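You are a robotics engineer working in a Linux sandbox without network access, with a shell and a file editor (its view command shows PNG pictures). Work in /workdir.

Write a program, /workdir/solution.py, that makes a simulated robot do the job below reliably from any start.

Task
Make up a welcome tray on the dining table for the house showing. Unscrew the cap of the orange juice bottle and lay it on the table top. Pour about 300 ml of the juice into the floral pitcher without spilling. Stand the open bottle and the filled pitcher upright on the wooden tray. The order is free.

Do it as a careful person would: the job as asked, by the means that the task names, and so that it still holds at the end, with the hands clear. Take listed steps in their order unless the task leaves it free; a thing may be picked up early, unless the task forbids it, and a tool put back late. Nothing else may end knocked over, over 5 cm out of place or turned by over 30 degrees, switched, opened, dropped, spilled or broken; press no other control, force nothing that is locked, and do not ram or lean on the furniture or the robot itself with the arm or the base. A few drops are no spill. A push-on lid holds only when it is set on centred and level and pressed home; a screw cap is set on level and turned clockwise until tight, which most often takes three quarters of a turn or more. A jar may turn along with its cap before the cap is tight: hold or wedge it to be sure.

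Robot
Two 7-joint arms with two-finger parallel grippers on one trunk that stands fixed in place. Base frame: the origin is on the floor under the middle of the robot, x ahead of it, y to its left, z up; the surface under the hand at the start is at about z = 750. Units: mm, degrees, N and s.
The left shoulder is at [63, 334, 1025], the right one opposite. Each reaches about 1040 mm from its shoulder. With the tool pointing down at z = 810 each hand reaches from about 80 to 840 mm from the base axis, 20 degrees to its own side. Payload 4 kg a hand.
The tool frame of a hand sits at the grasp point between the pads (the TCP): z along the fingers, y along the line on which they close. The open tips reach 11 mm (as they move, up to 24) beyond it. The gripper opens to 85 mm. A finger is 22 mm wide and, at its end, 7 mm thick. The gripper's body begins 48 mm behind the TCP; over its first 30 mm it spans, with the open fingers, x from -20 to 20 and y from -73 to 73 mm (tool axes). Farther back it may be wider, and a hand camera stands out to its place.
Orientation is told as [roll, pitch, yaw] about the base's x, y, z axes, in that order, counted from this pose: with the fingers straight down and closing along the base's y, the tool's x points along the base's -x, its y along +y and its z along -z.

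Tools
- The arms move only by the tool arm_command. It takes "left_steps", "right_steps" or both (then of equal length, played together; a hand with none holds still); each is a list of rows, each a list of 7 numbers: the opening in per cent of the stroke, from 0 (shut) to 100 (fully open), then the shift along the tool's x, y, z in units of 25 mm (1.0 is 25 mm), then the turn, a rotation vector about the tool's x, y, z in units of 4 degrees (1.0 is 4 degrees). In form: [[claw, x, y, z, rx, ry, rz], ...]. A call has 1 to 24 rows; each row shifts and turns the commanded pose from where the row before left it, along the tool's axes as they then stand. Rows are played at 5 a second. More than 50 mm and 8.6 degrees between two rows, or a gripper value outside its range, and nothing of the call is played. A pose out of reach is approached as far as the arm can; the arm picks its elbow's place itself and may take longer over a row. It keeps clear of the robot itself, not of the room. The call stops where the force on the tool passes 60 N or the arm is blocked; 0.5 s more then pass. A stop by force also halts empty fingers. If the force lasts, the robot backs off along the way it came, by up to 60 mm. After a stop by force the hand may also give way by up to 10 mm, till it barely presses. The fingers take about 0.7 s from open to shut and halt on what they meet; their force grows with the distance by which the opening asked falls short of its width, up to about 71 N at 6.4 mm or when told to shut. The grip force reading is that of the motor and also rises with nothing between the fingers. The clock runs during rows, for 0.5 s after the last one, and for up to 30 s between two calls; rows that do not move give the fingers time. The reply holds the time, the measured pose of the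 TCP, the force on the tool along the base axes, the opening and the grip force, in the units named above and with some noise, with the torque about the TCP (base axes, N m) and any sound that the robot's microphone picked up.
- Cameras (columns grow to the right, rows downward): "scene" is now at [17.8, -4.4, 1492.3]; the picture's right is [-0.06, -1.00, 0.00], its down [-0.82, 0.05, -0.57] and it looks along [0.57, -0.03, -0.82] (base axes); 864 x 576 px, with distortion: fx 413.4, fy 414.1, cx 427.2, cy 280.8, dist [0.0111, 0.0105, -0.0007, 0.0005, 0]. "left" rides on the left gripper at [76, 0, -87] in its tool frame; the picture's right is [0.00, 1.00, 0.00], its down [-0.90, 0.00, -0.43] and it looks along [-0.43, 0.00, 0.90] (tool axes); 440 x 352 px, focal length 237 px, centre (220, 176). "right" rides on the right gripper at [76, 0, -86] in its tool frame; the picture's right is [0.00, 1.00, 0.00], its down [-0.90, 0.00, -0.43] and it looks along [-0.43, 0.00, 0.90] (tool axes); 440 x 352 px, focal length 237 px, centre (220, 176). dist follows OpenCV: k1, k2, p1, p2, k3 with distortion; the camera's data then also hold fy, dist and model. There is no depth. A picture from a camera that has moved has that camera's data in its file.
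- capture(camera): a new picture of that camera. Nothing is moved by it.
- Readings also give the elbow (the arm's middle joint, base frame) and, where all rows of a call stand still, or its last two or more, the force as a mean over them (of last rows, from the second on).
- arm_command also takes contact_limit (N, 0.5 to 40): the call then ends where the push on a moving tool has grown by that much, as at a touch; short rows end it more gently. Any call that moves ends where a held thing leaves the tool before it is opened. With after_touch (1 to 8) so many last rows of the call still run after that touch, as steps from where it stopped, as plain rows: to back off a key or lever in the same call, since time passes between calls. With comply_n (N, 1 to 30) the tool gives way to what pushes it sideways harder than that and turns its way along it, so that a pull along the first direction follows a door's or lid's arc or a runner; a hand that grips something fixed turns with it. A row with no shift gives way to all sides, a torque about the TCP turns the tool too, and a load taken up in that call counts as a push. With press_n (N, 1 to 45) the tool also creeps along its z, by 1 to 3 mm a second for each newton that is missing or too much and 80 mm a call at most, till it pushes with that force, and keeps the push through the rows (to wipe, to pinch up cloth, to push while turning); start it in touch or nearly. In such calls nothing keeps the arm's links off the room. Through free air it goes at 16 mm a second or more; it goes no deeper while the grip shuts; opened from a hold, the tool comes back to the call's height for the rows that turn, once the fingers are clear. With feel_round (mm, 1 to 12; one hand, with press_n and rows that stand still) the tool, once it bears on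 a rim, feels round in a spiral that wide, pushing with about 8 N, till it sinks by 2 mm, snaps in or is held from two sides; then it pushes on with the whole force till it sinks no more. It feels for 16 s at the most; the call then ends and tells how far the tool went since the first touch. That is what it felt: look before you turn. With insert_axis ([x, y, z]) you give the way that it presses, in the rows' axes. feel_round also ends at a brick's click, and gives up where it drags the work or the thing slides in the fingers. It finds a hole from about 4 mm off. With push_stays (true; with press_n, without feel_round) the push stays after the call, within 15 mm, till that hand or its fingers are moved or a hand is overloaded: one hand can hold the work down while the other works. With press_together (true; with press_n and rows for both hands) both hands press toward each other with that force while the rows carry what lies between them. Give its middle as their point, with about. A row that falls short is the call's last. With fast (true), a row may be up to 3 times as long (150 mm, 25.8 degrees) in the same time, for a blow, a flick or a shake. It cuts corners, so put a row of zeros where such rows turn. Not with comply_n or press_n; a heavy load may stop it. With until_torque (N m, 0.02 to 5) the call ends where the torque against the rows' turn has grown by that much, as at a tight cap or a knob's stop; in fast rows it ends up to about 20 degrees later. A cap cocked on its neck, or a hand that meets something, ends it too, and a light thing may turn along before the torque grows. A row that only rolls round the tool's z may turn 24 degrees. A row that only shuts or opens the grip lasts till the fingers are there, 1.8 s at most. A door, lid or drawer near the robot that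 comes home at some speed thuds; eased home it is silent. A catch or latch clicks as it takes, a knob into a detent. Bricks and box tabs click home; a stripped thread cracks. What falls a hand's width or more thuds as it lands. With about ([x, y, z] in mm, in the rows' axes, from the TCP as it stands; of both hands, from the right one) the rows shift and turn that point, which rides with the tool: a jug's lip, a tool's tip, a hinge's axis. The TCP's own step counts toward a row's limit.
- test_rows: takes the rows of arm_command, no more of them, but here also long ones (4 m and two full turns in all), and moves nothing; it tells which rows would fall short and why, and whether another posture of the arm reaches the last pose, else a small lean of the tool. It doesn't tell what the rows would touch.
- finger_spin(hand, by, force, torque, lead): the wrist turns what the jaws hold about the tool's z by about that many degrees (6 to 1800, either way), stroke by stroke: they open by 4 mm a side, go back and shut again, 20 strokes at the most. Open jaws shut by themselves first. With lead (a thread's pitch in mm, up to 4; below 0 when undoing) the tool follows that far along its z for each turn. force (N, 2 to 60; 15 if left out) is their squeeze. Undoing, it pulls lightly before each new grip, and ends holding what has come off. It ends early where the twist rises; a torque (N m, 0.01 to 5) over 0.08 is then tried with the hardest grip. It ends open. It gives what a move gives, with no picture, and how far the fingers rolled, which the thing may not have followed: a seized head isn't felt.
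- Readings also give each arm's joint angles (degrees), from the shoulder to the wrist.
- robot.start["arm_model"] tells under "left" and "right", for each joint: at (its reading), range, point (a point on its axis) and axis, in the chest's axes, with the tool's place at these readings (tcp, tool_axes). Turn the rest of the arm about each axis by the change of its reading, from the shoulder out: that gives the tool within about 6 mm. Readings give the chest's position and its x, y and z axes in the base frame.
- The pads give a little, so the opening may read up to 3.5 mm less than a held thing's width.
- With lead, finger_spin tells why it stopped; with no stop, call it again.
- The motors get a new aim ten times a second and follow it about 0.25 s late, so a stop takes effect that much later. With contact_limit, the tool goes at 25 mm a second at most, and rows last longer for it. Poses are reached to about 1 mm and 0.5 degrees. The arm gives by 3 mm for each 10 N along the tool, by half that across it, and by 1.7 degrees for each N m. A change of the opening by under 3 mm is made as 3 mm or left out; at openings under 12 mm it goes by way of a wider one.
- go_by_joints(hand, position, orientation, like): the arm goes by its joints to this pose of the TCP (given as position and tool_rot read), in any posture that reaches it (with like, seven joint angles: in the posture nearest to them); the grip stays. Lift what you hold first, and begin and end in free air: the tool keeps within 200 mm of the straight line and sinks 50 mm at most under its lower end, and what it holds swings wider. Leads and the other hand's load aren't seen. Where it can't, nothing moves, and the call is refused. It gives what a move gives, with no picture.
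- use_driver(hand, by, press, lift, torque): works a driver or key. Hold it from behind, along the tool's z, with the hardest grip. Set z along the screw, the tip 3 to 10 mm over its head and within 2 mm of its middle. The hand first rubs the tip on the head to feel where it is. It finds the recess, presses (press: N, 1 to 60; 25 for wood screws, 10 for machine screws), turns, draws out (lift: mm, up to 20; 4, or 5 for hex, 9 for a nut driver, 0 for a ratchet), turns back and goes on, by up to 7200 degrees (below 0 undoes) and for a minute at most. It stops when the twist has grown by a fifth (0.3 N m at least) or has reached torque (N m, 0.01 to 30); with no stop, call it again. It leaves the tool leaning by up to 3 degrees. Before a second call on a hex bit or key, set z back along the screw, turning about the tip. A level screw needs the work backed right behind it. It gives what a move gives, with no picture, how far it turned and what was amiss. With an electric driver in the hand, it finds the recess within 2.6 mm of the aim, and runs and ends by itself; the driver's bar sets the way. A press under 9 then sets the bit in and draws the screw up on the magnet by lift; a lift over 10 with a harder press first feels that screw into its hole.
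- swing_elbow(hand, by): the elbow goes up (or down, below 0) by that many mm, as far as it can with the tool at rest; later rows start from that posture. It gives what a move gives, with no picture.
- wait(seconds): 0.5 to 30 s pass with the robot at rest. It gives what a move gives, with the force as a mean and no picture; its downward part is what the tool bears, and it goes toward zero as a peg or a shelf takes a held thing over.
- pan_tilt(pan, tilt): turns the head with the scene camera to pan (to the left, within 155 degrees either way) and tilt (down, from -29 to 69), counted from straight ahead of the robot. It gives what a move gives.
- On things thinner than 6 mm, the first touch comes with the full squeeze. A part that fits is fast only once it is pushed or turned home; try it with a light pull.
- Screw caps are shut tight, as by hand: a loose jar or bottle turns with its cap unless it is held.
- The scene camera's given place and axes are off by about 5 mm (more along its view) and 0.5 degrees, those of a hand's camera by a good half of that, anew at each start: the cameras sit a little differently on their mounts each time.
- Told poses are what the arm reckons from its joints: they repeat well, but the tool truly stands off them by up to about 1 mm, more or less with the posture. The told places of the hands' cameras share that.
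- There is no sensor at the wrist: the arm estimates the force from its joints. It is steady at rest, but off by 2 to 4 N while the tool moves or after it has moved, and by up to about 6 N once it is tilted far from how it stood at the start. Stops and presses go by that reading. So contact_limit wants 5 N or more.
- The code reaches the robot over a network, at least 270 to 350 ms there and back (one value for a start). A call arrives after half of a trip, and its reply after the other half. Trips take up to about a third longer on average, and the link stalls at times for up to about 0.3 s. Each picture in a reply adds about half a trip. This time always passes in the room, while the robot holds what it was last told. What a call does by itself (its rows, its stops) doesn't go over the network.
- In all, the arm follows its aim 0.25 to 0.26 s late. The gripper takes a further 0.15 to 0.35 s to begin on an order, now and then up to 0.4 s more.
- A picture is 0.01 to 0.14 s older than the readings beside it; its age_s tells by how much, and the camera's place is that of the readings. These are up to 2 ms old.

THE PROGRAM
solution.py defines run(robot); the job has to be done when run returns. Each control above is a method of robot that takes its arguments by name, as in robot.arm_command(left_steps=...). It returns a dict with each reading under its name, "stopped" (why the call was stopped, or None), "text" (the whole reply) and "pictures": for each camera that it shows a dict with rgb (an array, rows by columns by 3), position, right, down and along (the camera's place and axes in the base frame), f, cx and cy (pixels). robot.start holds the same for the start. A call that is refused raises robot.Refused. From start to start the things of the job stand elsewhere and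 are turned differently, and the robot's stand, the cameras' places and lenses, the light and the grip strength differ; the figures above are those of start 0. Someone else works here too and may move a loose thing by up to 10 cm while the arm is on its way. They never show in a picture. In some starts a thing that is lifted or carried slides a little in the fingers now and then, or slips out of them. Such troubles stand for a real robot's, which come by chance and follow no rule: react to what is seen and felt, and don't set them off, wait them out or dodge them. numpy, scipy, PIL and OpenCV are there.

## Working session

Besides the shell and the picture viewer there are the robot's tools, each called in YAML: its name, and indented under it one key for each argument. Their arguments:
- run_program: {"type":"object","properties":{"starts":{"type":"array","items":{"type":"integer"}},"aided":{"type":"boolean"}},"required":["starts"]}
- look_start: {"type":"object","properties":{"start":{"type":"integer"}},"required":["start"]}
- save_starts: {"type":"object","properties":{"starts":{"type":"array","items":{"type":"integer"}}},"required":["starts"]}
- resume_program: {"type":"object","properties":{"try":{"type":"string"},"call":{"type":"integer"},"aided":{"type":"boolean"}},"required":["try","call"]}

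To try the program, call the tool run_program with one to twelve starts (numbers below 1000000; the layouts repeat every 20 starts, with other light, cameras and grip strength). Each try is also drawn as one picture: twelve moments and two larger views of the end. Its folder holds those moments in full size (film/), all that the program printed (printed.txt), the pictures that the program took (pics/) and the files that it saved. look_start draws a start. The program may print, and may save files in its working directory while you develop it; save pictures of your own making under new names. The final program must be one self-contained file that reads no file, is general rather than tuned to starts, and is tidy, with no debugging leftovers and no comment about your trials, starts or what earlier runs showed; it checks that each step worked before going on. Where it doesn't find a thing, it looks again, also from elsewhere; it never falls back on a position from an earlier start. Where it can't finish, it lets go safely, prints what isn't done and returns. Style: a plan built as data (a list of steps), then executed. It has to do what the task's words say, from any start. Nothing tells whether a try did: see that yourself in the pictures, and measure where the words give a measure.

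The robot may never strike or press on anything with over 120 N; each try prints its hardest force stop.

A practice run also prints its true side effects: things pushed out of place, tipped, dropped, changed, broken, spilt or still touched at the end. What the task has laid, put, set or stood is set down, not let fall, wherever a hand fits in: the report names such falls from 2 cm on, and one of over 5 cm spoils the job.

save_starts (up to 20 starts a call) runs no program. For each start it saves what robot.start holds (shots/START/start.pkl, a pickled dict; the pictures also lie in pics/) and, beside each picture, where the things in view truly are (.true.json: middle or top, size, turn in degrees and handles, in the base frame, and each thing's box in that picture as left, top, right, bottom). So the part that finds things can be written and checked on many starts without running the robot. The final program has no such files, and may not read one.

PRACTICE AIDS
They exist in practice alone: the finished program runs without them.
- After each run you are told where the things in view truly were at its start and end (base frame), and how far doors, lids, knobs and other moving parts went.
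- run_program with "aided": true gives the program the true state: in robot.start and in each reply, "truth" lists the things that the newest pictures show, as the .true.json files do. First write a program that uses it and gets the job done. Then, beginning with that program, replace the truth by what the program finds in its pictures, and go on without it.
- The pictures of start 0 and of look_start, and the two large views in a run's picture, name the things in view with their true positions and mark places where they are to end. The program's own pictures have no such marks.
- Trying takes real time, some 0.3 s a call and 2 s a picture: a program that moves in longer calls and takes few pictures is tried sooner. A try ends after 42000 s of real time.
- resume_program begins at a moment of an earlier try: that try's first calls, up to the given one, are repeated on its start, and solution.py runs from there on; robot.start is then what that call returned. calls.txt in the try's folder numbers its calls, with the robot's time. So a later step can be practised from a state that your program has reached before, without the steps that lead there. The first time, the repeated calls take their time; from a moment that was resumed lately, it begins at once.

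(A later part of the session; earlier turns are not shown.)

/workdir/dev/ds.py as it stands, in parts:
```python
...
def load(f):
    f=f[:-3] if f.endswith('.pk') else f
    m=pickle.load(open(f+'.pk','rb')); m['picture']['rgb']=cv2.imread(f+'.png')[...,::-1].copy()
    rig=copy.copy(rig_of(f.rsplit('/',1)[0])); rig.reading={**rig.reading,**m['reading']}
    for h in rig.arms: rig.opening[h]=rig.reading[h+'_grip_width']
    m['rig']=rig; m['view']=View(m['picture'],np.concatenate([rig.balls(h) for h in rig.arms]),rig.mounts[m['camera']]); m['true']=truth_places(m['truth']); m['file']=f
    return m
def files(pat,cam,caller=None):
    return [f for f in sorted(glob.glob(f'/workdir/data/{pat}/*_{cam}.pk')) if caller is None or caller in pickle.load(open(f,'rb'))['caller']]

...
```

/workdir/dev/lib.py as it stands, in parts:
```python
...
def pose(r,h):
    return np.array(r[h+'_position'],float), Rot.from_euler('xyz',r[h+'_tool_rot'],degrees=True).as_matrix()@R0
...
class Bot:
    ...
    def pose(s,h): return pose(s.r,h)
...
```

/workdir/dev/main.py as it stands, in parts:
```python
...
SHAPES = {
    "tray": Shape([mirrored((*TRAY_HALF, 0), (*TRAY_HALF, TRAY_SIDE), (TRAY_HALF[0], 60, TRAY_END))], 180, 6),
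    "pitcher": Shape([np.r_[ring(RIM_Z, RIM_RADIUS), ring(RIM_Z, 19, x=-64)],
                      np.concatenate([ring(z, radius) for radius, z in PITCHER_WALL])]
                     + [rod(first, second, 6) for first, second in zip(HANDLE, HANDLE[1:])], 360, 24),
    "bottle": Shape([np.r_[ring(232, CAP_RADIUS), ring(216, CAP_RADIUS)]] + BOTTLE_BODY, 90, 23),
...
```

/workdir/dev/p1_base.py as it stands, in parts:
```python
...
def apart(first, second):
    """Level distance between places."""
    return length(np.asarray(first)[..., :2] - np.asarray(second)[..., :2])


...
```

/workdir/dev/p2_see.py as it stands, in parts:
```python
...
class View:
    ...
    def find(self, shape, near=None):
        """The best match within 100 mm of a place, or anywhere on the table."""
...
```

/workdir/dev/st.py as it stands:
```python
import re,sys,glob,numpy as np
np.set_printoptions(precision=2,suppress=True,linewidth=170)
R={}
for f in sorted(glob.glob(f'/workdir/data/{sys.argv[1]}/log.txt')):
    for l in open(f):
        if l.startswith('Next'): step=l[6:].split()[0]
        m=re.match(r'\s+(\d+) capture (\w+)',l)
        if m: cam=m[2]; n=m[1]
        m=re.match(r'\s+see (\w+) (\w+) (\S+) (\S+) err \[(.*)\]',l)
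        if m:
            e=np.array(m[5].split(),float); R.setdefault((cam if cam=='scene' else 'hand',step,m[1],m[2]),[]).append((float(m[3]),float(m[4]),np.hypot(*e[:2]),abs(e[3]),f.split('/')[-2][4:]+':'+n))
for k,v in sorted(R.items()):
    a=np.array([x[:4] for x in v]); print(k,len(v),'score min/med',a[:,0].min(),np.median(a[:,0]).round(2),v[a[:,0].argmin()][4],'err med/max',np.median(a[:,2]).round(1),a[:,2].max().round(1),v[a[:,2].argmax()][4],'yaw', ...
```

```bash
cd /workdir/dev; cat > t19.py <<'E'
from ds import *
S=SHAPES['cap']; R={}; rng=np.random.default_rng(0)
for d in sorted(glob.glob('/workdir/data/01[12]*'))[int(sys.argv[1])::2]:
    fs=files(d.split('/')[-1],'scene')
    m=load(fs[0]); R.setdefault('absent glob',[]).append(m['view'].find(S).score)
    m=load(fs[-1])
    if m['capped']: continue
    v=m['view']; c=m['true']['cap']; x=v.find(S); R.setdefault('glob hit' if apart(x.pose[:3,3],c)<35 else 'glob miss',[]).append(x.score)
    x=v.find(S,c+[*rng.uniform(-70,70,2),0,0]); R.setdefault('near hit' if apart(x.pose[:3,3],c)<35 else 'near miss',[]).append(x.score)
    for f in files(d.split('/')[-1],'left','lay_cap'):
        m=load(f); v=m['view']; c=m['true']['cap']
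        x=v.find(S,c+[*rng.uniform(-20,20,2),0,0]); R.setdefault('hand hit' if apart(x.pose[:3,3],c)<8 else 'hand miss',[]).append(x.score)
        for a in (0,2,4): x=v.find(S,c+[190*np.cos(a),190*np.sin(a),0,0]); R.setdefault('hand absent',[]).append(x.score)
for k,a in R.items(): a=np.sort(a).round(2).tolist(); print(k,len(a),a[:4],a[-4:])
E
export OMP_NUM_THREADS=1; python3 t19.py 0 > ../v/o0.txt & python3 t19.py 1; wait; cat ../v/o0.txt
```

```text
absent glob 12 [0.51, 0.51, 0.51, 0.51] [0.56, 0.56, 0.56, 0.56]
glob hit 11 [0.88, 0.89, 0.89, 0.9] [0.9, 0.9, 0.91, 0.91]
near hit 11 [0.88, 0.89, 0.89, 0.9] [0.9, 0.9, 0.91, 0.91]
hand hit 11 [0.82, 0.83, 0.84, 0.86] [0.89, 0.89, 0.92, 0.93]
hand absent 33 [0.0, 0.0, 0.0, 0.0] [0.3, 0.37, 0.4, 0.43]
absent glob 12 [0.45, 0.5, 0.52, 0.52] [0.56, 0.57, 0.58, 0.66]
glob hit 12 [0.87, 0.87, 0.88, 0.89] [0.9, 0.9, 0.9, 0.91]
near hit 12 [0.87, 0.87, 0.88, 0.89] [0.9, 0.9, 0.9, 0.91]
hand hit 11 [0.76, 0.79, 0.81, 0.82] [0.88, 0.88, 0.89, 0.89]
hand absent 33 [0.0, 0.0, 0.0, 0.0] [0.27, 0.3, 0.34, 0.39]
```

```bash
cd /workdir; python3 dev/st.py "012*"; grep -h "NOT FOUND" data/012*/log.txt | awk '{print $2}' | sort | uniq -c; grep -H "MOVED" data/012*/log.txt | sed 's/F=\[[^]]*\] T=\[[^]]*\]//' | cut -c1-200; for f in data/01[12]*/log.txt; do awk '/^Next/{s=$2} /capture/{c=$3} /see bottle near/&&s=="take"&&c!="scene"{printf "%s ",$4}' $f; echo -n "| "; done
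```

```text
('hand', 'lay', 'cap', 'near') 10 score min/med 0.77 0.88 start200:82 err med/max 1.0 1.7 start206:100 yaw 176.1
('hand', 'pour', 'pitcher', 'near') 10 score min/med 0.76 0.82 start204:94 err med/max 1.8 2.4 start204:94 yaw 0.7
('hand', 'stand', 'pitcher', 'near') 62 score min/med 0.48 0.62 start204:14 err med/max 1.3 5.6 start204:14 yaw 9.8
('hand', 'take', 'bottle', 'near') 71 score min/med 0.41 0.6 start207:63 err med/max 1.6 7.1 start207:108 yaw 8.2
('hand', 'unscrew', 'bottle', 'near') 44 score min/med 0.52 0.62 start212:62 err med/max 1.6 5.2 start212:60 yaw 7.6
('scene', 'find', 'bottle', 'glob') 12 score min/med 0.78 0.81 start216:5 err med/max 5.1 8.0 start216:5 yaw 5.2
('scene', 'find', 'bottle', 'near') 30 score min/med 0.49 0.79 start204:116 err med/max 4.9 9.1 start202:105 yaw 4.9
('scene', 'find', 'pitcher', 'glob') 14 score min/med 0.67 0.71 start216:5 err med/max 4.9 11.6 start216:5 yaw 8.7
('scene', 'find', 'pitcher', 'near') 52 score min/med 0.62 0.7 start201:85 err med/max 7.2 9.9 start202:105 yaw 4.5
('scene', 'find', 'tray', 'glob') 12 score min/med 0.81 0.82 start208:6 err med/max 5.3 10.2 start202:7 yaw 0.4
('scene', 'find', 'tray', 'near') 57 score min/med 0.6 0.72 start202:81 err med/max 5.9 10.7 start202:81 yaw 0.5
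('scene', 'lay', 'tray', 'near') 9 score min/med 0.41 0.52 start200:78 err med/max 5.2 10.8 start209:104 yaw 0.8
('scene', 'stand', 'tray', 'near') 26 score min/med 0.52 0.66 start202:95 err med/max 5.6 12.3 start202:95 yaw 0.8
('scene', 'take', 'tray', 'near') 4 score min/med 0.67 0.71 start208:45 err med/max 4.6 8.1 start208:45 yaw 0.4
('scene', 'unscrew', 'tray', 'near') 4 score min/med 0.56 0.67 start202:50 err med/max 5.6 10.7 start202:50 yaw 0.2
      2 pitcher
      1 tray
data/012_start203/log.txt:  11 t=36 arm_co l p=[ 430 -257  981] w=47.2/0  MOVED pitcher [ 489. -307.  843. -104.    0.] -> [ 489. -365.  843. -103.    0.]
data/012_start204/log.txt:  13 t=41 arm_co l p=[ 449 -161  980] w=47.3/0  MOVED pitcher [ 517. -197.  843. -105.    0.] -> [ 545. -234.  843. -106.    0.]
data/012_start204/log.txt:  14 capture left MOVED pitcher [ 545. -234.  843. -106.    0.] -> [ 557. -250.  843. -107.    0.]
data/012_start204/log.txt:  15 t=46 go_by_ l p=[ 513  241 1147] w=47.3/0  MOVED pitcher [ 557. -250.  843. -107.    0.] -> [ 571. -269.  843. -108.    0.]
0.73 0.68 0.57 0.57 0.61 0.61 0.58 0.58 | 0.74 0.77 0.76 0.75 0.58 0.54 0.51 0.51 | 0.67 0.52 0.45 0.48 | 0.70 0.72 0.73 0.72 0.59 0.62 0.58 0.56 | 0.68 0.64 0.57 0.55 0.56 0.61 0.48 0.49 | 0.68 0.60 0.53 0.52 | 0.75 0.72 0.76 0.75 0.67 0.58 0.52 0.52 | 0.64 0.51 0.46 0.46 | 0.81 0.83 0.80 0.80 0.67 0.58 0.50 0.49 0.50 0.61 0.63 0.53 0.53 0.62 0.63 0.53 0.55 | 0.78 0.78 0.77 0.77 0.68 0.63 0.54 0.54 | 0.73 0.62 0.56 0.54 0.55 | 0.72 0.67 0.69 0.69 0.69 0.60 0.54 0.55 | 0.72 0.63 0.52 0.54 0.53 | 0.63 0.54 0.48 0.47 | 0.74 0.63 0.55 0.56 | 0.79 0.80 0.80 0.79 0.60 0.56 0.51 0.48 | 0.62 0.55 0.56 0.56 | 0.72 0.60 0.52 0.53 | 0.74 0.72 0.68 0.69 0.66 0.58 0.58 0.56 | 0.69 0.68 0.65 0.67 0.52 0.44 0.43 0.41 0.48 0.47 0.43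 0.44 | 0.73 0.74 0.75 0.75 0.66 0.63 0.62 0.62 | 0.71 0.65 0.60 0.59 | 0.65 0.64 0.55 0.60 0.56 0.58 | 0.69 0.57 0.55 0.55 | 
```

```bash
cd /workdir; ls; ls dev; cat dev/build.sh; wc -l dev/p*.py; cat dev/p1_base.py
```

```text
data
dev
keep
pics
runs
shots
solution.py
start0
v
__pycache__
ba.py
build.sh
ds.py
elb.py
k0.py
lib.py
lv.py
lv2.py
lv3.py
lv4.py
lv5.py
main.py
mk.sh
mock.py
mont.py
p1_base.py
p2_see.py
p3_plan.py
p4_job.py
p4_old.txt
rect.py
room.py
shape.py
st.py
t1.py
t10.py
t11.py
t12.py
t13.py
t14.py
t15.py
t16.py
t17.py
t18.py
t19.py
t2.py
t3.py
t4.py
t5.py
t6.py
t7.py
t8.py
t9.py
wrap.py
#!/bin/sh
cd /workdir/dev; cat p1_base.py p2_see.py p3_plan.py p4_job.py > main.py
  275 dev/p1_base.py
  178 dev/p2_see.py
  343 dev/p3_plan.py
  336 dev/p4_job.py
 1132 total
"""Make up a welcome tray: pitcher onto the tray, cap off, 300 ml poured, bottle onto the tray.

Units are mm, degrees, N and ml, in the robot's base frame. A pose is a 4 x 4 matrix. A place is
[x, y, z, yaw] of the middle of a thing's foot; the pitcher's yaw points along its handle.
"""
from collections import Counter, namedtuple
from contextlib import suppress

import cv2
import numpy as np
from scipy.spatial.transform import Rotation

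# ---------------------------------------------------------------- the things and the robot

TABLE_Z = 750.0
SERVING = 300.0

TRAY_HALF = np.array([230.0, 155.0])
TRAY_WALL, TRAY_FLOOR, TRAY_SIDE, TRAY_END = 11.0, 9.0, 42.0, 62.0

RIM_Z, RIM_RADIUS, RIM_FLARE = 186.0, 63.0, 17.0

MOUTH_Z, MOUTH_RADIUS, LABEL_TOP, BOTTLE_HALF = 233.0, 16.0, 134.5, 37.0
CAP_TOP, CAP_HEIGHT, CAP_RADIUS = 236.0, 15.0, 20.5

# Each thing as upright rounded boxes: middle along its x, half length, half width, rounding, top.
SOLIDS = {
    "tray": [(0, 230, 155, 0, TRAY_SIDE), (224, 6, 155, 0, TRAY_END), (-224, 6, 155, 0, TRAY_END)],
    "pitcher": [(0, 0, 0, 64, RIM_Z), (0, 0, 0, 74, 130), (75, 35, 0, 8, 172), (-52, 0, 0, 31, RIM_Z)],
    "bottle": [(0, 17, 17, 20, 165), (0, 0, 0, 30, 195), (0, 0, 0, 22, CAP_TOP)],
    "cap": [(0, 0, 0, 21, CAP_HEIGHT)],
}
# Each thing as balls (x, y, z, radius), for when it is carried.
BALLS = {
    "pitcher": [(0, 0, 72, 75), (0, 0, 160, 68), (-58, 0, 175, 28), (92, 0, 145, 26), (92, 0, 85, 26)],
    "bottle": [(0, 0, z, 41) for z in (25, 65, 105, 135)] + [(0, 0, 175, 30), (0, 0, 198, 21), (0, 0, 218, 19)],
    "cap": [(0, 0, 8, 21)],
}
# The hand as balls in the tool frame: body, camera, wrist module, knuckles and fingers.
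HAND_BALLS = np.array(
    [(0, 0, -75, 34), (0, 0, -115, 42), (0, 0, -160, 44), (-40, 0, -98, 24), (82, 0, -98, 25)]
    + [(72, y, -148, 27) for y in (-24, 24)]
    + [(0, s * y, z, r) for s in (-1, 1) for y, z, r in ((56, -72, 24), (56, -40, 22), (47, -3, 15))], float)

STROKE = 85.2
UPPER_ARM, FOREARM, WRIST_TO_TCP = 420.8, 314.4, 309.5
JOINT_RESERVE = np.array([[12, 8, 12, 22, 12, 8, 12], [12, 8, 12, 6, 12, 8, 12]], float).T
# An arm with a full bottle as masses (kg) at elbow, wrist and TCP, and what its shoulder holds without sagging (N m).
LOADED_MASSES, SHOULDER_TORQUE = np.array([1.79, 2.09, 1.73]), 33.4
# The arms stay within this box, clear of the table top, the walls and the chairs.
ROOM = np.array([[-260, -950, TABLE_Z], [1080, 685, 2200]], float)
# The head on its mast and the two arms' columns, as balls.
TRUNK = np.array([(-45, 0, z, 55) for z in range(800, 1500, 100)] + [(0, 0, 1500, 100)]
                 + [(60, y, z, 55) for y in (-330, 330) for z in (790, 870, 950)], float)


class Trouble(Exception):
    """A step did not go as planned."""


class Refusal(Trouble):
    """The robot refused a call, and nothing moved."""


# ---------------------------------------------------------------- poses

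def turn(axis, degrees):
    """Turn about the x, y or z axis; an array of angles gives an array of poses."""
    angle = np.radians(degrees)
    i, j = {"x": (1, 2), "y": (2, 0), "z": (0, 1)}[axis]
    pose = np.tile(np.eye(4), np.shape(angle) + (1, 1))
    pose[..., i, i] = pose[..., j, j] = np.cos(angle)
    pose[..., j, i], pose[..., i, j] = np.sin(angle), -np.sin(angle)
    return pose


def shift(x=0.0, y=0.0, z=0.0):
    offset = np.stack(np.broadcast_arrays(x, y, z), -1)
    pose = np.tile(np.eye(4), offset.shape[:-1] + (1, 1))
    pose[..., :3, 3] = offset
    return pose


def raised(pose, by):
    return shift(z=by) @ pose


def standing(place):
    x, y, z, yaw = np.moveaxis(np.asarray(place, float), -1, 0)
    return shift(x, y, z) @ turn("z", yaw)


def place_of(pose):
    yaw = np.degrees(np.arctan2(pose[..., 1, 0], pose[..., 0, 0]))
    return np.concatenate([pose[..., :3, 3], yaw[..., None]], -1)


def aim(heading, dip, roll=0.0):
    """Tool pointing along the heading, dipped below level; with no roll its camera is on top."""
    return turn("z", heading) @ turn("y", 90 + np.asarray(dip)) @ turn("z", 180 + np.asarray(roll))


def apply(pose, points):
    return points @ np.swapaxes(pose[..., :3, :3], -1, -2) + pose[..., None, :3, 3]


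def chain(*poses):
    """Waypoints (routes, points, 4, 4) from poses, each single or one a route."""
    return np.stack(np.broadcast_arrays(*[np.reshape(p, (-1, 4, 4)) for p in poses]), 1)


def rotation_vector(rotation):
    flat = Rotation.from_matrix(rotation.reshape(-1, 3, 3)).as_rotvec(degrees=True)
    return flat.reshape(rotation.shape[:-2] + (3,))


def sweep(waypoints, step, angle, eased=False):
    """The poses along straight moves through the waypoints, without the first one."""
    poses = []
    for k in range(waypoints.shape[1] - 1):
        first, last = waypoints[:, k], waypoints[:, k + 1]
        way = last[:, :3, 3] - first[:, :3, 3]
        spin = rotation_vector(np.swapaxes(first[:, :3, :3], 1, 2) @ last[:, :3, :3])
        count = int(max(length(way).max() / step, length(spin).max() / angle)) + 1
        for share in np.arange(1, count + 1) / count:
            share = share * share * (3 - 2 * share) if eased else share
            pose = first.copy()
            pose[:, :3, :3] = first[:, :3, :3] @ Rotation.from_rotvec(spin * share, degrees=True).as_matrix()
            pose[:, :3, 3] += way * share
            poses.append(pose)
    return np.stack(poses, 1)


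def length(vectors):
    return np.sqrt(np.einsum("...i,...i", vectors, vectors))


def unit(vectors):
    return vectors / np.maximum(length(vectors), 1e-9)[..., None]


def wrap(degrees, period=360.0):
    return (degrees + period / 2) % period - period / 2


def apart(first, second):
    """Level distance between places."""
    return length(np.asarray(first)[..., :2] - np.asarray(second)[..., :2])


def balls_at(pose, balls):
    centres = apply(pose, balls[..., :3])
    return np.concatenate([centres, np.broadcast_to(balls[..., 3:], centres.shape[:-1] + (1,))], -1)


# ---------------------------------------------------------------- kinematics

class Arm:
    """One arm's geometry. All methods work on many postures at once."""

    def __init__(self, name, start):
        model = start["arm_model"][name]
        self.name, self.side = name, 1 if name == "left" else -1
        chest = np.array(start["chest position"], float)
        self.at = np.array(model["at"], float)
        self.points, self.axes = np.array(model["point"]) + chest, unit(np.array(model["axis"], float))
        self.limits = np.array(model["range"]) + JOINT_RESERVE * [1, -1]
        self.tool = shift(*(np.array(model["tcp"]) + chest))
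        self.tool[:3, :3] = Rotation.from_matrix(np.transpose(model["tool_axes"])).as_matrix()
        self.shoulder = np.array([*self.points[0, :2], self.points[1, 2]])

    def forward(self, postures):
        """Tool pose, and a point on each joint's axis with that axis."""
        pose = np.tile(np.eye(4), postures.shape[:-1] + (1, 1))
        angles = np.radians(postures - self.at)[..., None, None]
        points, axes = [], []
        for k, (point, axis) in enumerate(zip(self.points, self.axes)):
            points.append(pose[..., :3, :3] @ point + pose[..., :3, 3])
            axes.append(pose[..., :3, :3] @ axis)
            twist = np.zeros((4, 4))
            twist[:3, :3], twist[:3, 3] = np.cross(np.eye(3), axis), np.cross(point, axis)
            angle = angles[..., k, :, :]
            pose = pose @ (np.eye(4) + np.sin(angle) * twist + (1 - np.cos(angle)) * (twist @ twist))
        return pose @ self.tool, np.stack(points, -2), np.stack(axes, -2)

    def to_wrist(self, poses):
        return poses[..., :3, 3] - WRIST_TO_TCP * poses[..., :3, 2] - self.shoulder

    def in_reach(self, poses):
        distance = length(self.to_wrist(poses))
        return (distance > 275) & (distance < 718)

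    def postures(self, poses, swivel, flipped):
        """Postures for the poses, with the elbow swung outward from straight up by the swivel."""
        wrist = self.to_wrist(poses)
        distance, along = length(wrist)[:, None], unit(wrist)
        up = unit([0, 0, 1] - along * along[:, 2:])
        swivel = np.radians(swivel)[:, None]
        across = up * np.cos(swivel) + self.side * np.cross(up, along) * np.sin(swivel)
        foot = (UPPER_ARM ** 2 - FOREARM ** 2 + distance ** 2) / (2 * distance)
        elbow = along * foot + across * np.sqrt(np.maximum(UPPER_ARM ** 2 - foot ** 2, 1.0))
        frame, angles = np.tile(np.eye(4), (len(poses), 1, 1)), []
        for link, reverse in ((elbow, elbow[:, 0] < -np.abs(elbow[:, 1])), (wrist - elbow, False),
                              (poses[:, :3, 2], flipped)):
            x, y, z = np.einsum("nij,ni->jn", frame[:, :3, :3], unit(link))
            sign = np.where(reverse, -1, 1)
            angles += [np.degrees(np.arctan2(sign * y, sign * x)), sign * np.degrees(np.arccos(z.clip(-1, 1)))]
            frame = frame @ turn("z", angles[-2]) @ turn("y", angles[-1])
        angles.append(wrap(place_of(np.swapaxes(frame, 1, 2) @ poses)[:, 3] + 180))
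        side = self.side
        return self.follow(np.stack(angles, 1) * [-side, 1, side, 1, side, 1, side], chain(poses))[:, 0]

    def follow(self, postures, path):
        """The postures along a path, by the least joint motion, as the robot itself moves."""
        passed = []
        for goal in np.swapaxes(path, 0, 1):
            for _ in range(2):
                pose, points, axes = self.forward(postures)
                jacobian = np.concatenate([np.cross(axes, pose[:, None, :3, 3] - points) / 1000, axes], 2)
                spin = np.cross(pose[:, :3, :3], goal[:, :3, :3], axis=1).sum(2) / 2
                error = np.concatenate([(goal - pose)[:, :3, 3] / 1000, spin], 1)[..., None]
                square = np.swapaxes(jacobian, 1, 2) @ jacobian + 1e-5 * np.eye(6)
                postures = postures + np.degrees(jacobian @ np.linalg.solve(square, error))[..., 0]
            passed.append(postures)
        return np.stack(passed, 1)

    def reserve(self, postures):
        """Degrees left to a joint's working limit or a locked wrist; five stand for one N m left to the shoulder."""
        pose, points, axes = self.forward(postures)
        masses = np.stack([points[..., 3, :], points[..., 5, :], pose[..., :3, 3]], -2) - self.shoulder
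        torque = 9.81e-3 * np.abs(np.cross(LOADED_MASSES @ masses, axes[..., 1, :])[..., 2])
        angles = np.minimum(postures - self.limits[:, 0], self.limits[:, 1] - postures).min(-1)
        wrist = np.hypot(np.abs(postures[..., 4]) - 90, postures[..., 5]) - 22
        return np.min([angles, wrist, 5 * (SHOULDER_TORQUE - torque)], 0)

    def balls(self, postures):
        """The whole arm as balls, from the shoulder to the fingers."""
        pose, points, _ = self.forward(postures)
        joints = [points[..., 1, :], points[..., 3, :], points[..., 5, :], pose[..., :3, 3]]
        links = [(0, share, 54) for share in np.linspace(0, 1, 7)]
        links += [(1, share, 50) for share in np.linspace(0.2, 1, 5)] + [(2, 0.17, 48), (2, 0.34, 46)]
        centres = np.stack([joints[k] + (joints[k + 1] - joints[k]) * share for k, share, _ in links], -2)
        radii = np.broadcast_to([[radius] for _, _, radius in links], centres.shape[:-1] + (1,))
        return np.concatenate([np.concatenate([centres, radii], -1), balls_at(pose, HAND_BALLS)], -2)


# ---------------------------------------------------------------- clearances

def gap_to_things(balls, places):
    """Least free space between the balls (..., ball, 4) and the things at these places."""
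    gap = np.full(balls.shape[:-2], np.inf)
    for name, place in places.items():
        x, y, z = np.moveaxis(apply(np.linalg.inv(standing(place)), balls[..., :3]), -1, 0)
        for middle, half_x, half_y, rounding, top in SOLIDS[name]:
            beside = np.hypot(np.maximum(np.abs(x - middle) - half_x, 0), np.maximum(np.abs(y) - half_y, 0))
            distance = np.hypot(np.maximum(beside - rounding, 0), np.maximum(z - top, 0))
            gap = np.minimum(gap, (distance - balls[..., 3]).min(-1))
    return gap


def gap_to_room(balls):
    inside = np.minimum(balls[..., :3] - ROOM[0], ROOM[1] - balls[..., :3]).min(-1)
    return (inside - balls[..., 3]).min(-1)


def gap_to_balls(balls, others):
    own, other = balls[..., :3], others[:, :3]
    square = (length(own) ** 2)[..., None] + length(other) ** 2 - 2 * own @ other.T
    return ((np.sqrt(np.maximum(square, 0)) - others[:, 3]).min(-1) - balls[..., 3]).min(-1)


def room_on_tray(tray, points):
    """How far the points lie inside the tray's walls."""
    local = apply(np.linalg.inv(standing(tray)), np.asarray(points, float)[..., None, :3])[..., 0, :2]
    return (TRAY_HALF - TRAY_WALL - np.abs(local)).min(-1)
```

```bash
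cd /workdir; cat dev/p2_see.py
```

```text
# ---------------------------------------------------------------- seeing

def ring(z, half, squareness=2.0, x=0.0):
    """Points on a level circle; a higher squareness pushes its corners out."""
    angles = np.radians(np.arange(-180, 180, 7.5))
    outward = np.column_stack([np.cos(angles), np.sin(angles)])
    points = half * outward / np.linalg.norm(outward, squareness, axis=1, keepdims=True)
    return np.column_stack([points + [x, 0], np.full(len(points), z)])


def mirrored(*corners):
    return np.concatenate([np.array(corners, float) * [x, y, 1] for x in (-1, 1) for y in (-1, 1)])


def rod(first, second, radius):
    ball = unit(mirrored(*[(x, y, z) for x in (0, 1) for y in (0, 1) for z in (-1, 0, 1)]))
    return np.concatenate([ball * radius + [x, 0, z] for x, z in (first, second)])


# The bottle's wall: height, half width and squareness. The pitcher's wall and handle: radius and height.
BOTTLE_WALL = [(1, 31, 3.3), (10, 37, 3.3), (LABEL_TOP, 37, 3.3), (150, 36.5, 3.3), (165, 33, 2.8), (182, 26, 2.4), (200, 18, 2)]
PITCHER_WALL = [(50, 2), (69.5, 40), (74.5, 72), (70, 110), (60, 150)]
HANDLE = [(57, 163), (93, 163), (110, 126), (107, 66), (70, 60)]
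BOTTLE_BODY = [np.concatenate([ring(*row) for row in rows]) for rows in (BOTTLE_WALL[2:], BOTTLE_WALL[:3])]
# A thing's convex parts as points, each hiding those after it; the turn after which its outline repeats,
# and the step by which a search goes through that turn.
Shape = namedtuple("Shape", "parts period step")
SHAPES = {
    "tray": Shape([mirrored((*TRAY_HALF, 0), (*TRAY_HALF, TRAY_SIDE), (TRAY_HALF[0], 60, TRAY_END))], 180, 6),
    "pitcher": Shape([np.r_[ring(RIM_Z, RIM_RADIUS), ring(RIM_Z, 19, x=-64)],
                      np.concatenate([ring(z, radius) for radius, z in PITCHER_WALL])]
                     + [rod(first, second, 6) for first, second in zip(HANDLE, HANDLE[1:])], 360, 24),
    "bottle": Shape([np.r_[ring(232, CAP_RADIUS), ring(216, CAP_RADIUS)]] + BOTTLE_BODY, 90, 23),
    "open bottle": Shape([ring(217, CAP_RADIUS - 1)] + BOTTLE_BODY, 90, 23),
    "cap": Shape([np.r_[ring(CAP_HEIGHT - 1, CAP_RADIUS), ring(0, CAP_RADIUS)]], 360, 360),
}
# The light edges and the faces of the open pads, in the tool frame.
PADS = [np.array([(x, side * y, z) for x, y in corners for z in (-26.5, 11)])
        for corners in (((11, 44.7), (11, 50)), ((11, 42.6), (-11, 42.6))) for side in (-1, 1)]
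# The juice in the bottle: the levels at which it may stand, and the ml below them.
LEVELS = np.arange(85, 180, 0.5)
LEVEL_ML = np.interp(LEVELS, (0, 150, 165, 180), (0, 720, 785, 832))
# The juice in the pitcher: its radius as it appears at this height, and the ml that this stands for.
DISC_Z, DISC_RADII, DISC_ML = 38.0, (42, 50, 53.2, 62, 65.2, 68.5), (0, 105, 160, 300, 350, 540)

Match = namedtuple("Match", "score pose shown")


def middle(parts, pose):
    return apply(pose, np.concatenate(parts)).mean(0)


def best(matches):
    return max(matches, key=lambda match: match.score)


class View:
    """A picture with its camera, and the balls that may hide things from it."""

    def __init__(self, picture, blockers=np.zeros((0, 4)), mount=np.zeros(3)):
        self.axes = np.array([picture["right"], picture["down"], picture["along"]], float)
        self.position = picture["position"] + mount @ self.axes
        self.focal = np.array([picture["f"], picture.get("fy", picture["f"])])
        self.centre = np.array([picture["cx"], picture["cy"]]) - 0.5
        self.distortion = picture.get("dist", np.zeros(5))
        self.blockers = blockers[(blockers[:, :3] - self.position) @ self.axes[2] > blockers[:, 3] + 20]
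        self.logs = cv2.GaussianBlur(np.log(np.asarray(picture["rgb"], np.float32) + 15), (0, 0), 0.8)
        across, down = (cv2.Sobel(self.logs, -1, dx, 1 - dx, scale=1 / 8) for dx in (1, 0))
        xx, xy, yy = (product.sum(-1) for product in (across * across, across * down, down * down))
        # Colour edges as vectors at twice their normal's angle, nearly of length one where the edge is clear.
        self.edges = np.dstack([xx - yy, 2 * xy]) / (xx + yy + 0.08 ** 2)[..., None]

    def project(self, points):
        local = ((points - self.position) @ self.axes.T).astype(np.float32)
        x, y = np.moveaxis(local[..., :2] / np.maximum(local[..., 2:], 5), -1, 0)
        k1, k2, p1, p2, k3 = np.float32(self.distortion)
        square = np.minimum(x * x + y * y, 3)
        gain = 1 + square * (k1 + square * (k2 + square * k3)) + 2 * (p1 * y + p2 * x)
        return np.stack([x * gain + p2 * square, y * gain + p1 * square], -1) * np.float32(self.focal) + np.float32(self.centre)

    def sample(self, image, points):
        """The image's values at rows of points."""
        return cv2.remap(image, self.project(points), None, cv2.INTER_LINEAR)

    def shows(self, points):
        pixels, rays = self.project(points), points - self.position
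        offsets = self.blockers[:, :3] - self.position
        along = unit(rays) @ offsets.T
        blocked = (length(offsets) ** 2 - along ** 2 < self.blockers[:, 3] ** 2) & (along < length(rays)[:, None])
        return ((pixels > 3) & (pixels < np.array(self.logs.shape[1::-1]) - 4)).all(1) & ~blocked.any(1)

    def outline(self, parts, pose, count):
        """Points along a thing's outline, in its frame, and the edge vectors to be expected there."""
        loops = [part[cv2.convexHull(self.project(apply(pose, part)), returnPoints=False)[:, 0]] for part in parts]
        hulls = [self.project(apply(pose, loop)) for loop in loops]
        spacing = sum(cv2.arcLength(hull, True) for hull in hulls) / count
        points, edges = [], []
        for k, (loop, hull) in enumerate(zip(loops, hulls)):
            sides = np.roll(hull, -1, 0) - hull
            ends = np.r_[0, np.cumsum(length(sides))]
            side, share = np.divmod(np.interp(np.arange(0, ends[-1] + 1e-3, spacing), ends, np.arange(len(ends))), 1)
            side = side.astype(int) % len(loop)
            on = loop[side] + (np.roll(loop, -1, 0) - loop)[side] * share[:, None]
            bare = [all(cv2.pointPolygonTest(other, pixel, True) < -1 for other in hulls[:k])
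                    for pixel in self.project(apply(pose, on)).tolist()]
            x, y = unit(sides[side]).T
            points.append(on[bare])
            edges.append(np.column_stack([y * y - x * x, -2 * x * y])[bare])
        return np.concatenate(points), np.concatenate(edges)

    def softened(self, pose, blur):
        scale = self.focal[0] / length(pose[:3, 3] - self.position)
        return cv2.GaussianBlur(self.edges, (0, 0), max(scale * blur, 0.7))

    def best_of(self, poses, parts, field, count):
        """Of poses close to the first one, the one in which the parts' outline best meets the edges."""
        points, edges = self.outline(parts, poses[0], count)
        shown = self.shows(apply(poses[0], points))
        totals = self.sample(field, apply(poses, points)).reshape(len(poses), -1) @ (edges * shown[:, None]).ravel()
        return Match(totals.max() / np.sqrt(max(shown.sum(), 1) * len(shown)), poses[totals.argmax()], shown.mean())

    def fit(self, parts, pose, reach, swing, depth):
        """The best match near the pose: shifted in its own plane, turned in it, and moved along the line of sight."""
        random, sight = np.random.default_rng(0), unit(middle(parts, pose) - self.position)
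        for count in (300, 200, 150, 100, 100, 100):
            x, y, away = np.vstack([np.zeros(3), random.uniform(-1, 1, (count, 3))]).T
            poses = shift(*np.outer(sight, away * depth)) @ pose @ shift(x * reach, y * reach)
            field = self.softened(pose, reach / 8)
            match = best(self.best_of(poses @ turn("z", yaw), parts, field, 200) for yaw in {*np.linspace(-swing, swing, 5)})
            pose, reach, swing, depth = match.pose, reach * 0.55, swing * 0.6, depth * 0.7
        return match

    def find(self, shape, near=None):
        """The best match within 100 mm of a place, or anywhere on the table."""
        if near is None:
            seeds = [(x, y, TABLE_Z, yaw) for x in range(330, 1000, 200) for y in range(-450, 450, 200)
                     for yaw in range(0, shape.period, shape.step)]
        else:
            seeds = [near + [0, 0, 0, side * shape.step] for side in (0, -1, 1)]
        across = np.array(sorted(range(-100, 101, 10), key=abs))
        patch, field = shift(*np.meshgrid(across, across)).reshape(-1, 4, 4), self.softened(standing(seeds[len(seeds) // 2]), 5)
        rough = sorted((self.best_of(patch @ standing(seed), shape.parts, field, 80) for seed in seeds), key=lambda match: -match.score)
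        poses = [match.pose for match in rough[:8]] if near is None else [rough[0].pose, standing(near)]
        depth = length(poses[0][:3, 3] - self.position) / 60
        return best(self.fit(shape.parts, pose, 16, shape.step, depth) for pose in poses)

    def grounded(self, parts, pose, height):
        """The place at this height in which a thing looks as it does in the pose."""
        sight = middle(parts, pose) - self.position
        return place_of(shift(*sight * (height - pose[2, 3]) / sight[2]) @ pose)

    def level_evidence(self, bottle):
        """For each of LEVELS, how much the bottle's far wall looks as if the juice stood there.

        The surface may glare, but it is evenly bright in red and ends in an orange line. The topmost edge is
        the juice's or the label's, whichever is higher.
        """
        heights, halves, squareness = np.transpose(BOTTLE_WALL)
        arcs = np.stack([ring(z, np.interp(z, heights, halves) - 0.7, np.interp(z, heights, squareness)) for z in LEVELS])
        arcs = arcs[:, arcs[0, :, 0] > 31] * [1, 0.95, 1]
        below, above = (self.sample(self.logs, apply(bottle, arcs + [0, 0, z])) for z in (-0.6, 1.2))
        orange, edge = np.tanh((below - above) @ [1, 0, -1] / 0.3).mean(1), np.tanh(length(below - above) / 0.7).mean(1)
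        dull = np.interp(np.median(below[:20, :, 0], 0) - below[..., 0], (0.12, 0.35), (0, 1)).mean(1)
        return orange + np.interp(np.maximum(LEVELS, LABEL_TOP), LEVELS, edge) - np.cumsum(dull) / 20

    def juice_in_bottle(self, bottle):
        return LEVEL_ML[self.level_evidence(bottle).argmax()]

    def juice_in_pitcher(self, pitcher):
        """The ml in the pitcher, from the size of the orange disc that is seen from above."""
        radii = np.arange(35, 80, 0.25)
        spokes = np.stack([ring(DISC_Z, radius) for radius in radii], 1)
        orange = self.sample(self.logs, apply(standing(pitcher), spokes)) @ [1, 0, -1]
        drop = orange[:, :-12] - orange[:, 12:]
        radius = np.median(radii[6:-6][drop.argmax(1)].reshape(2, -1).mean(0))
        return np.interp(radius, DISC_RADII, DISC_ML) * (np.median(drop.max(1)) > 0.2)
```

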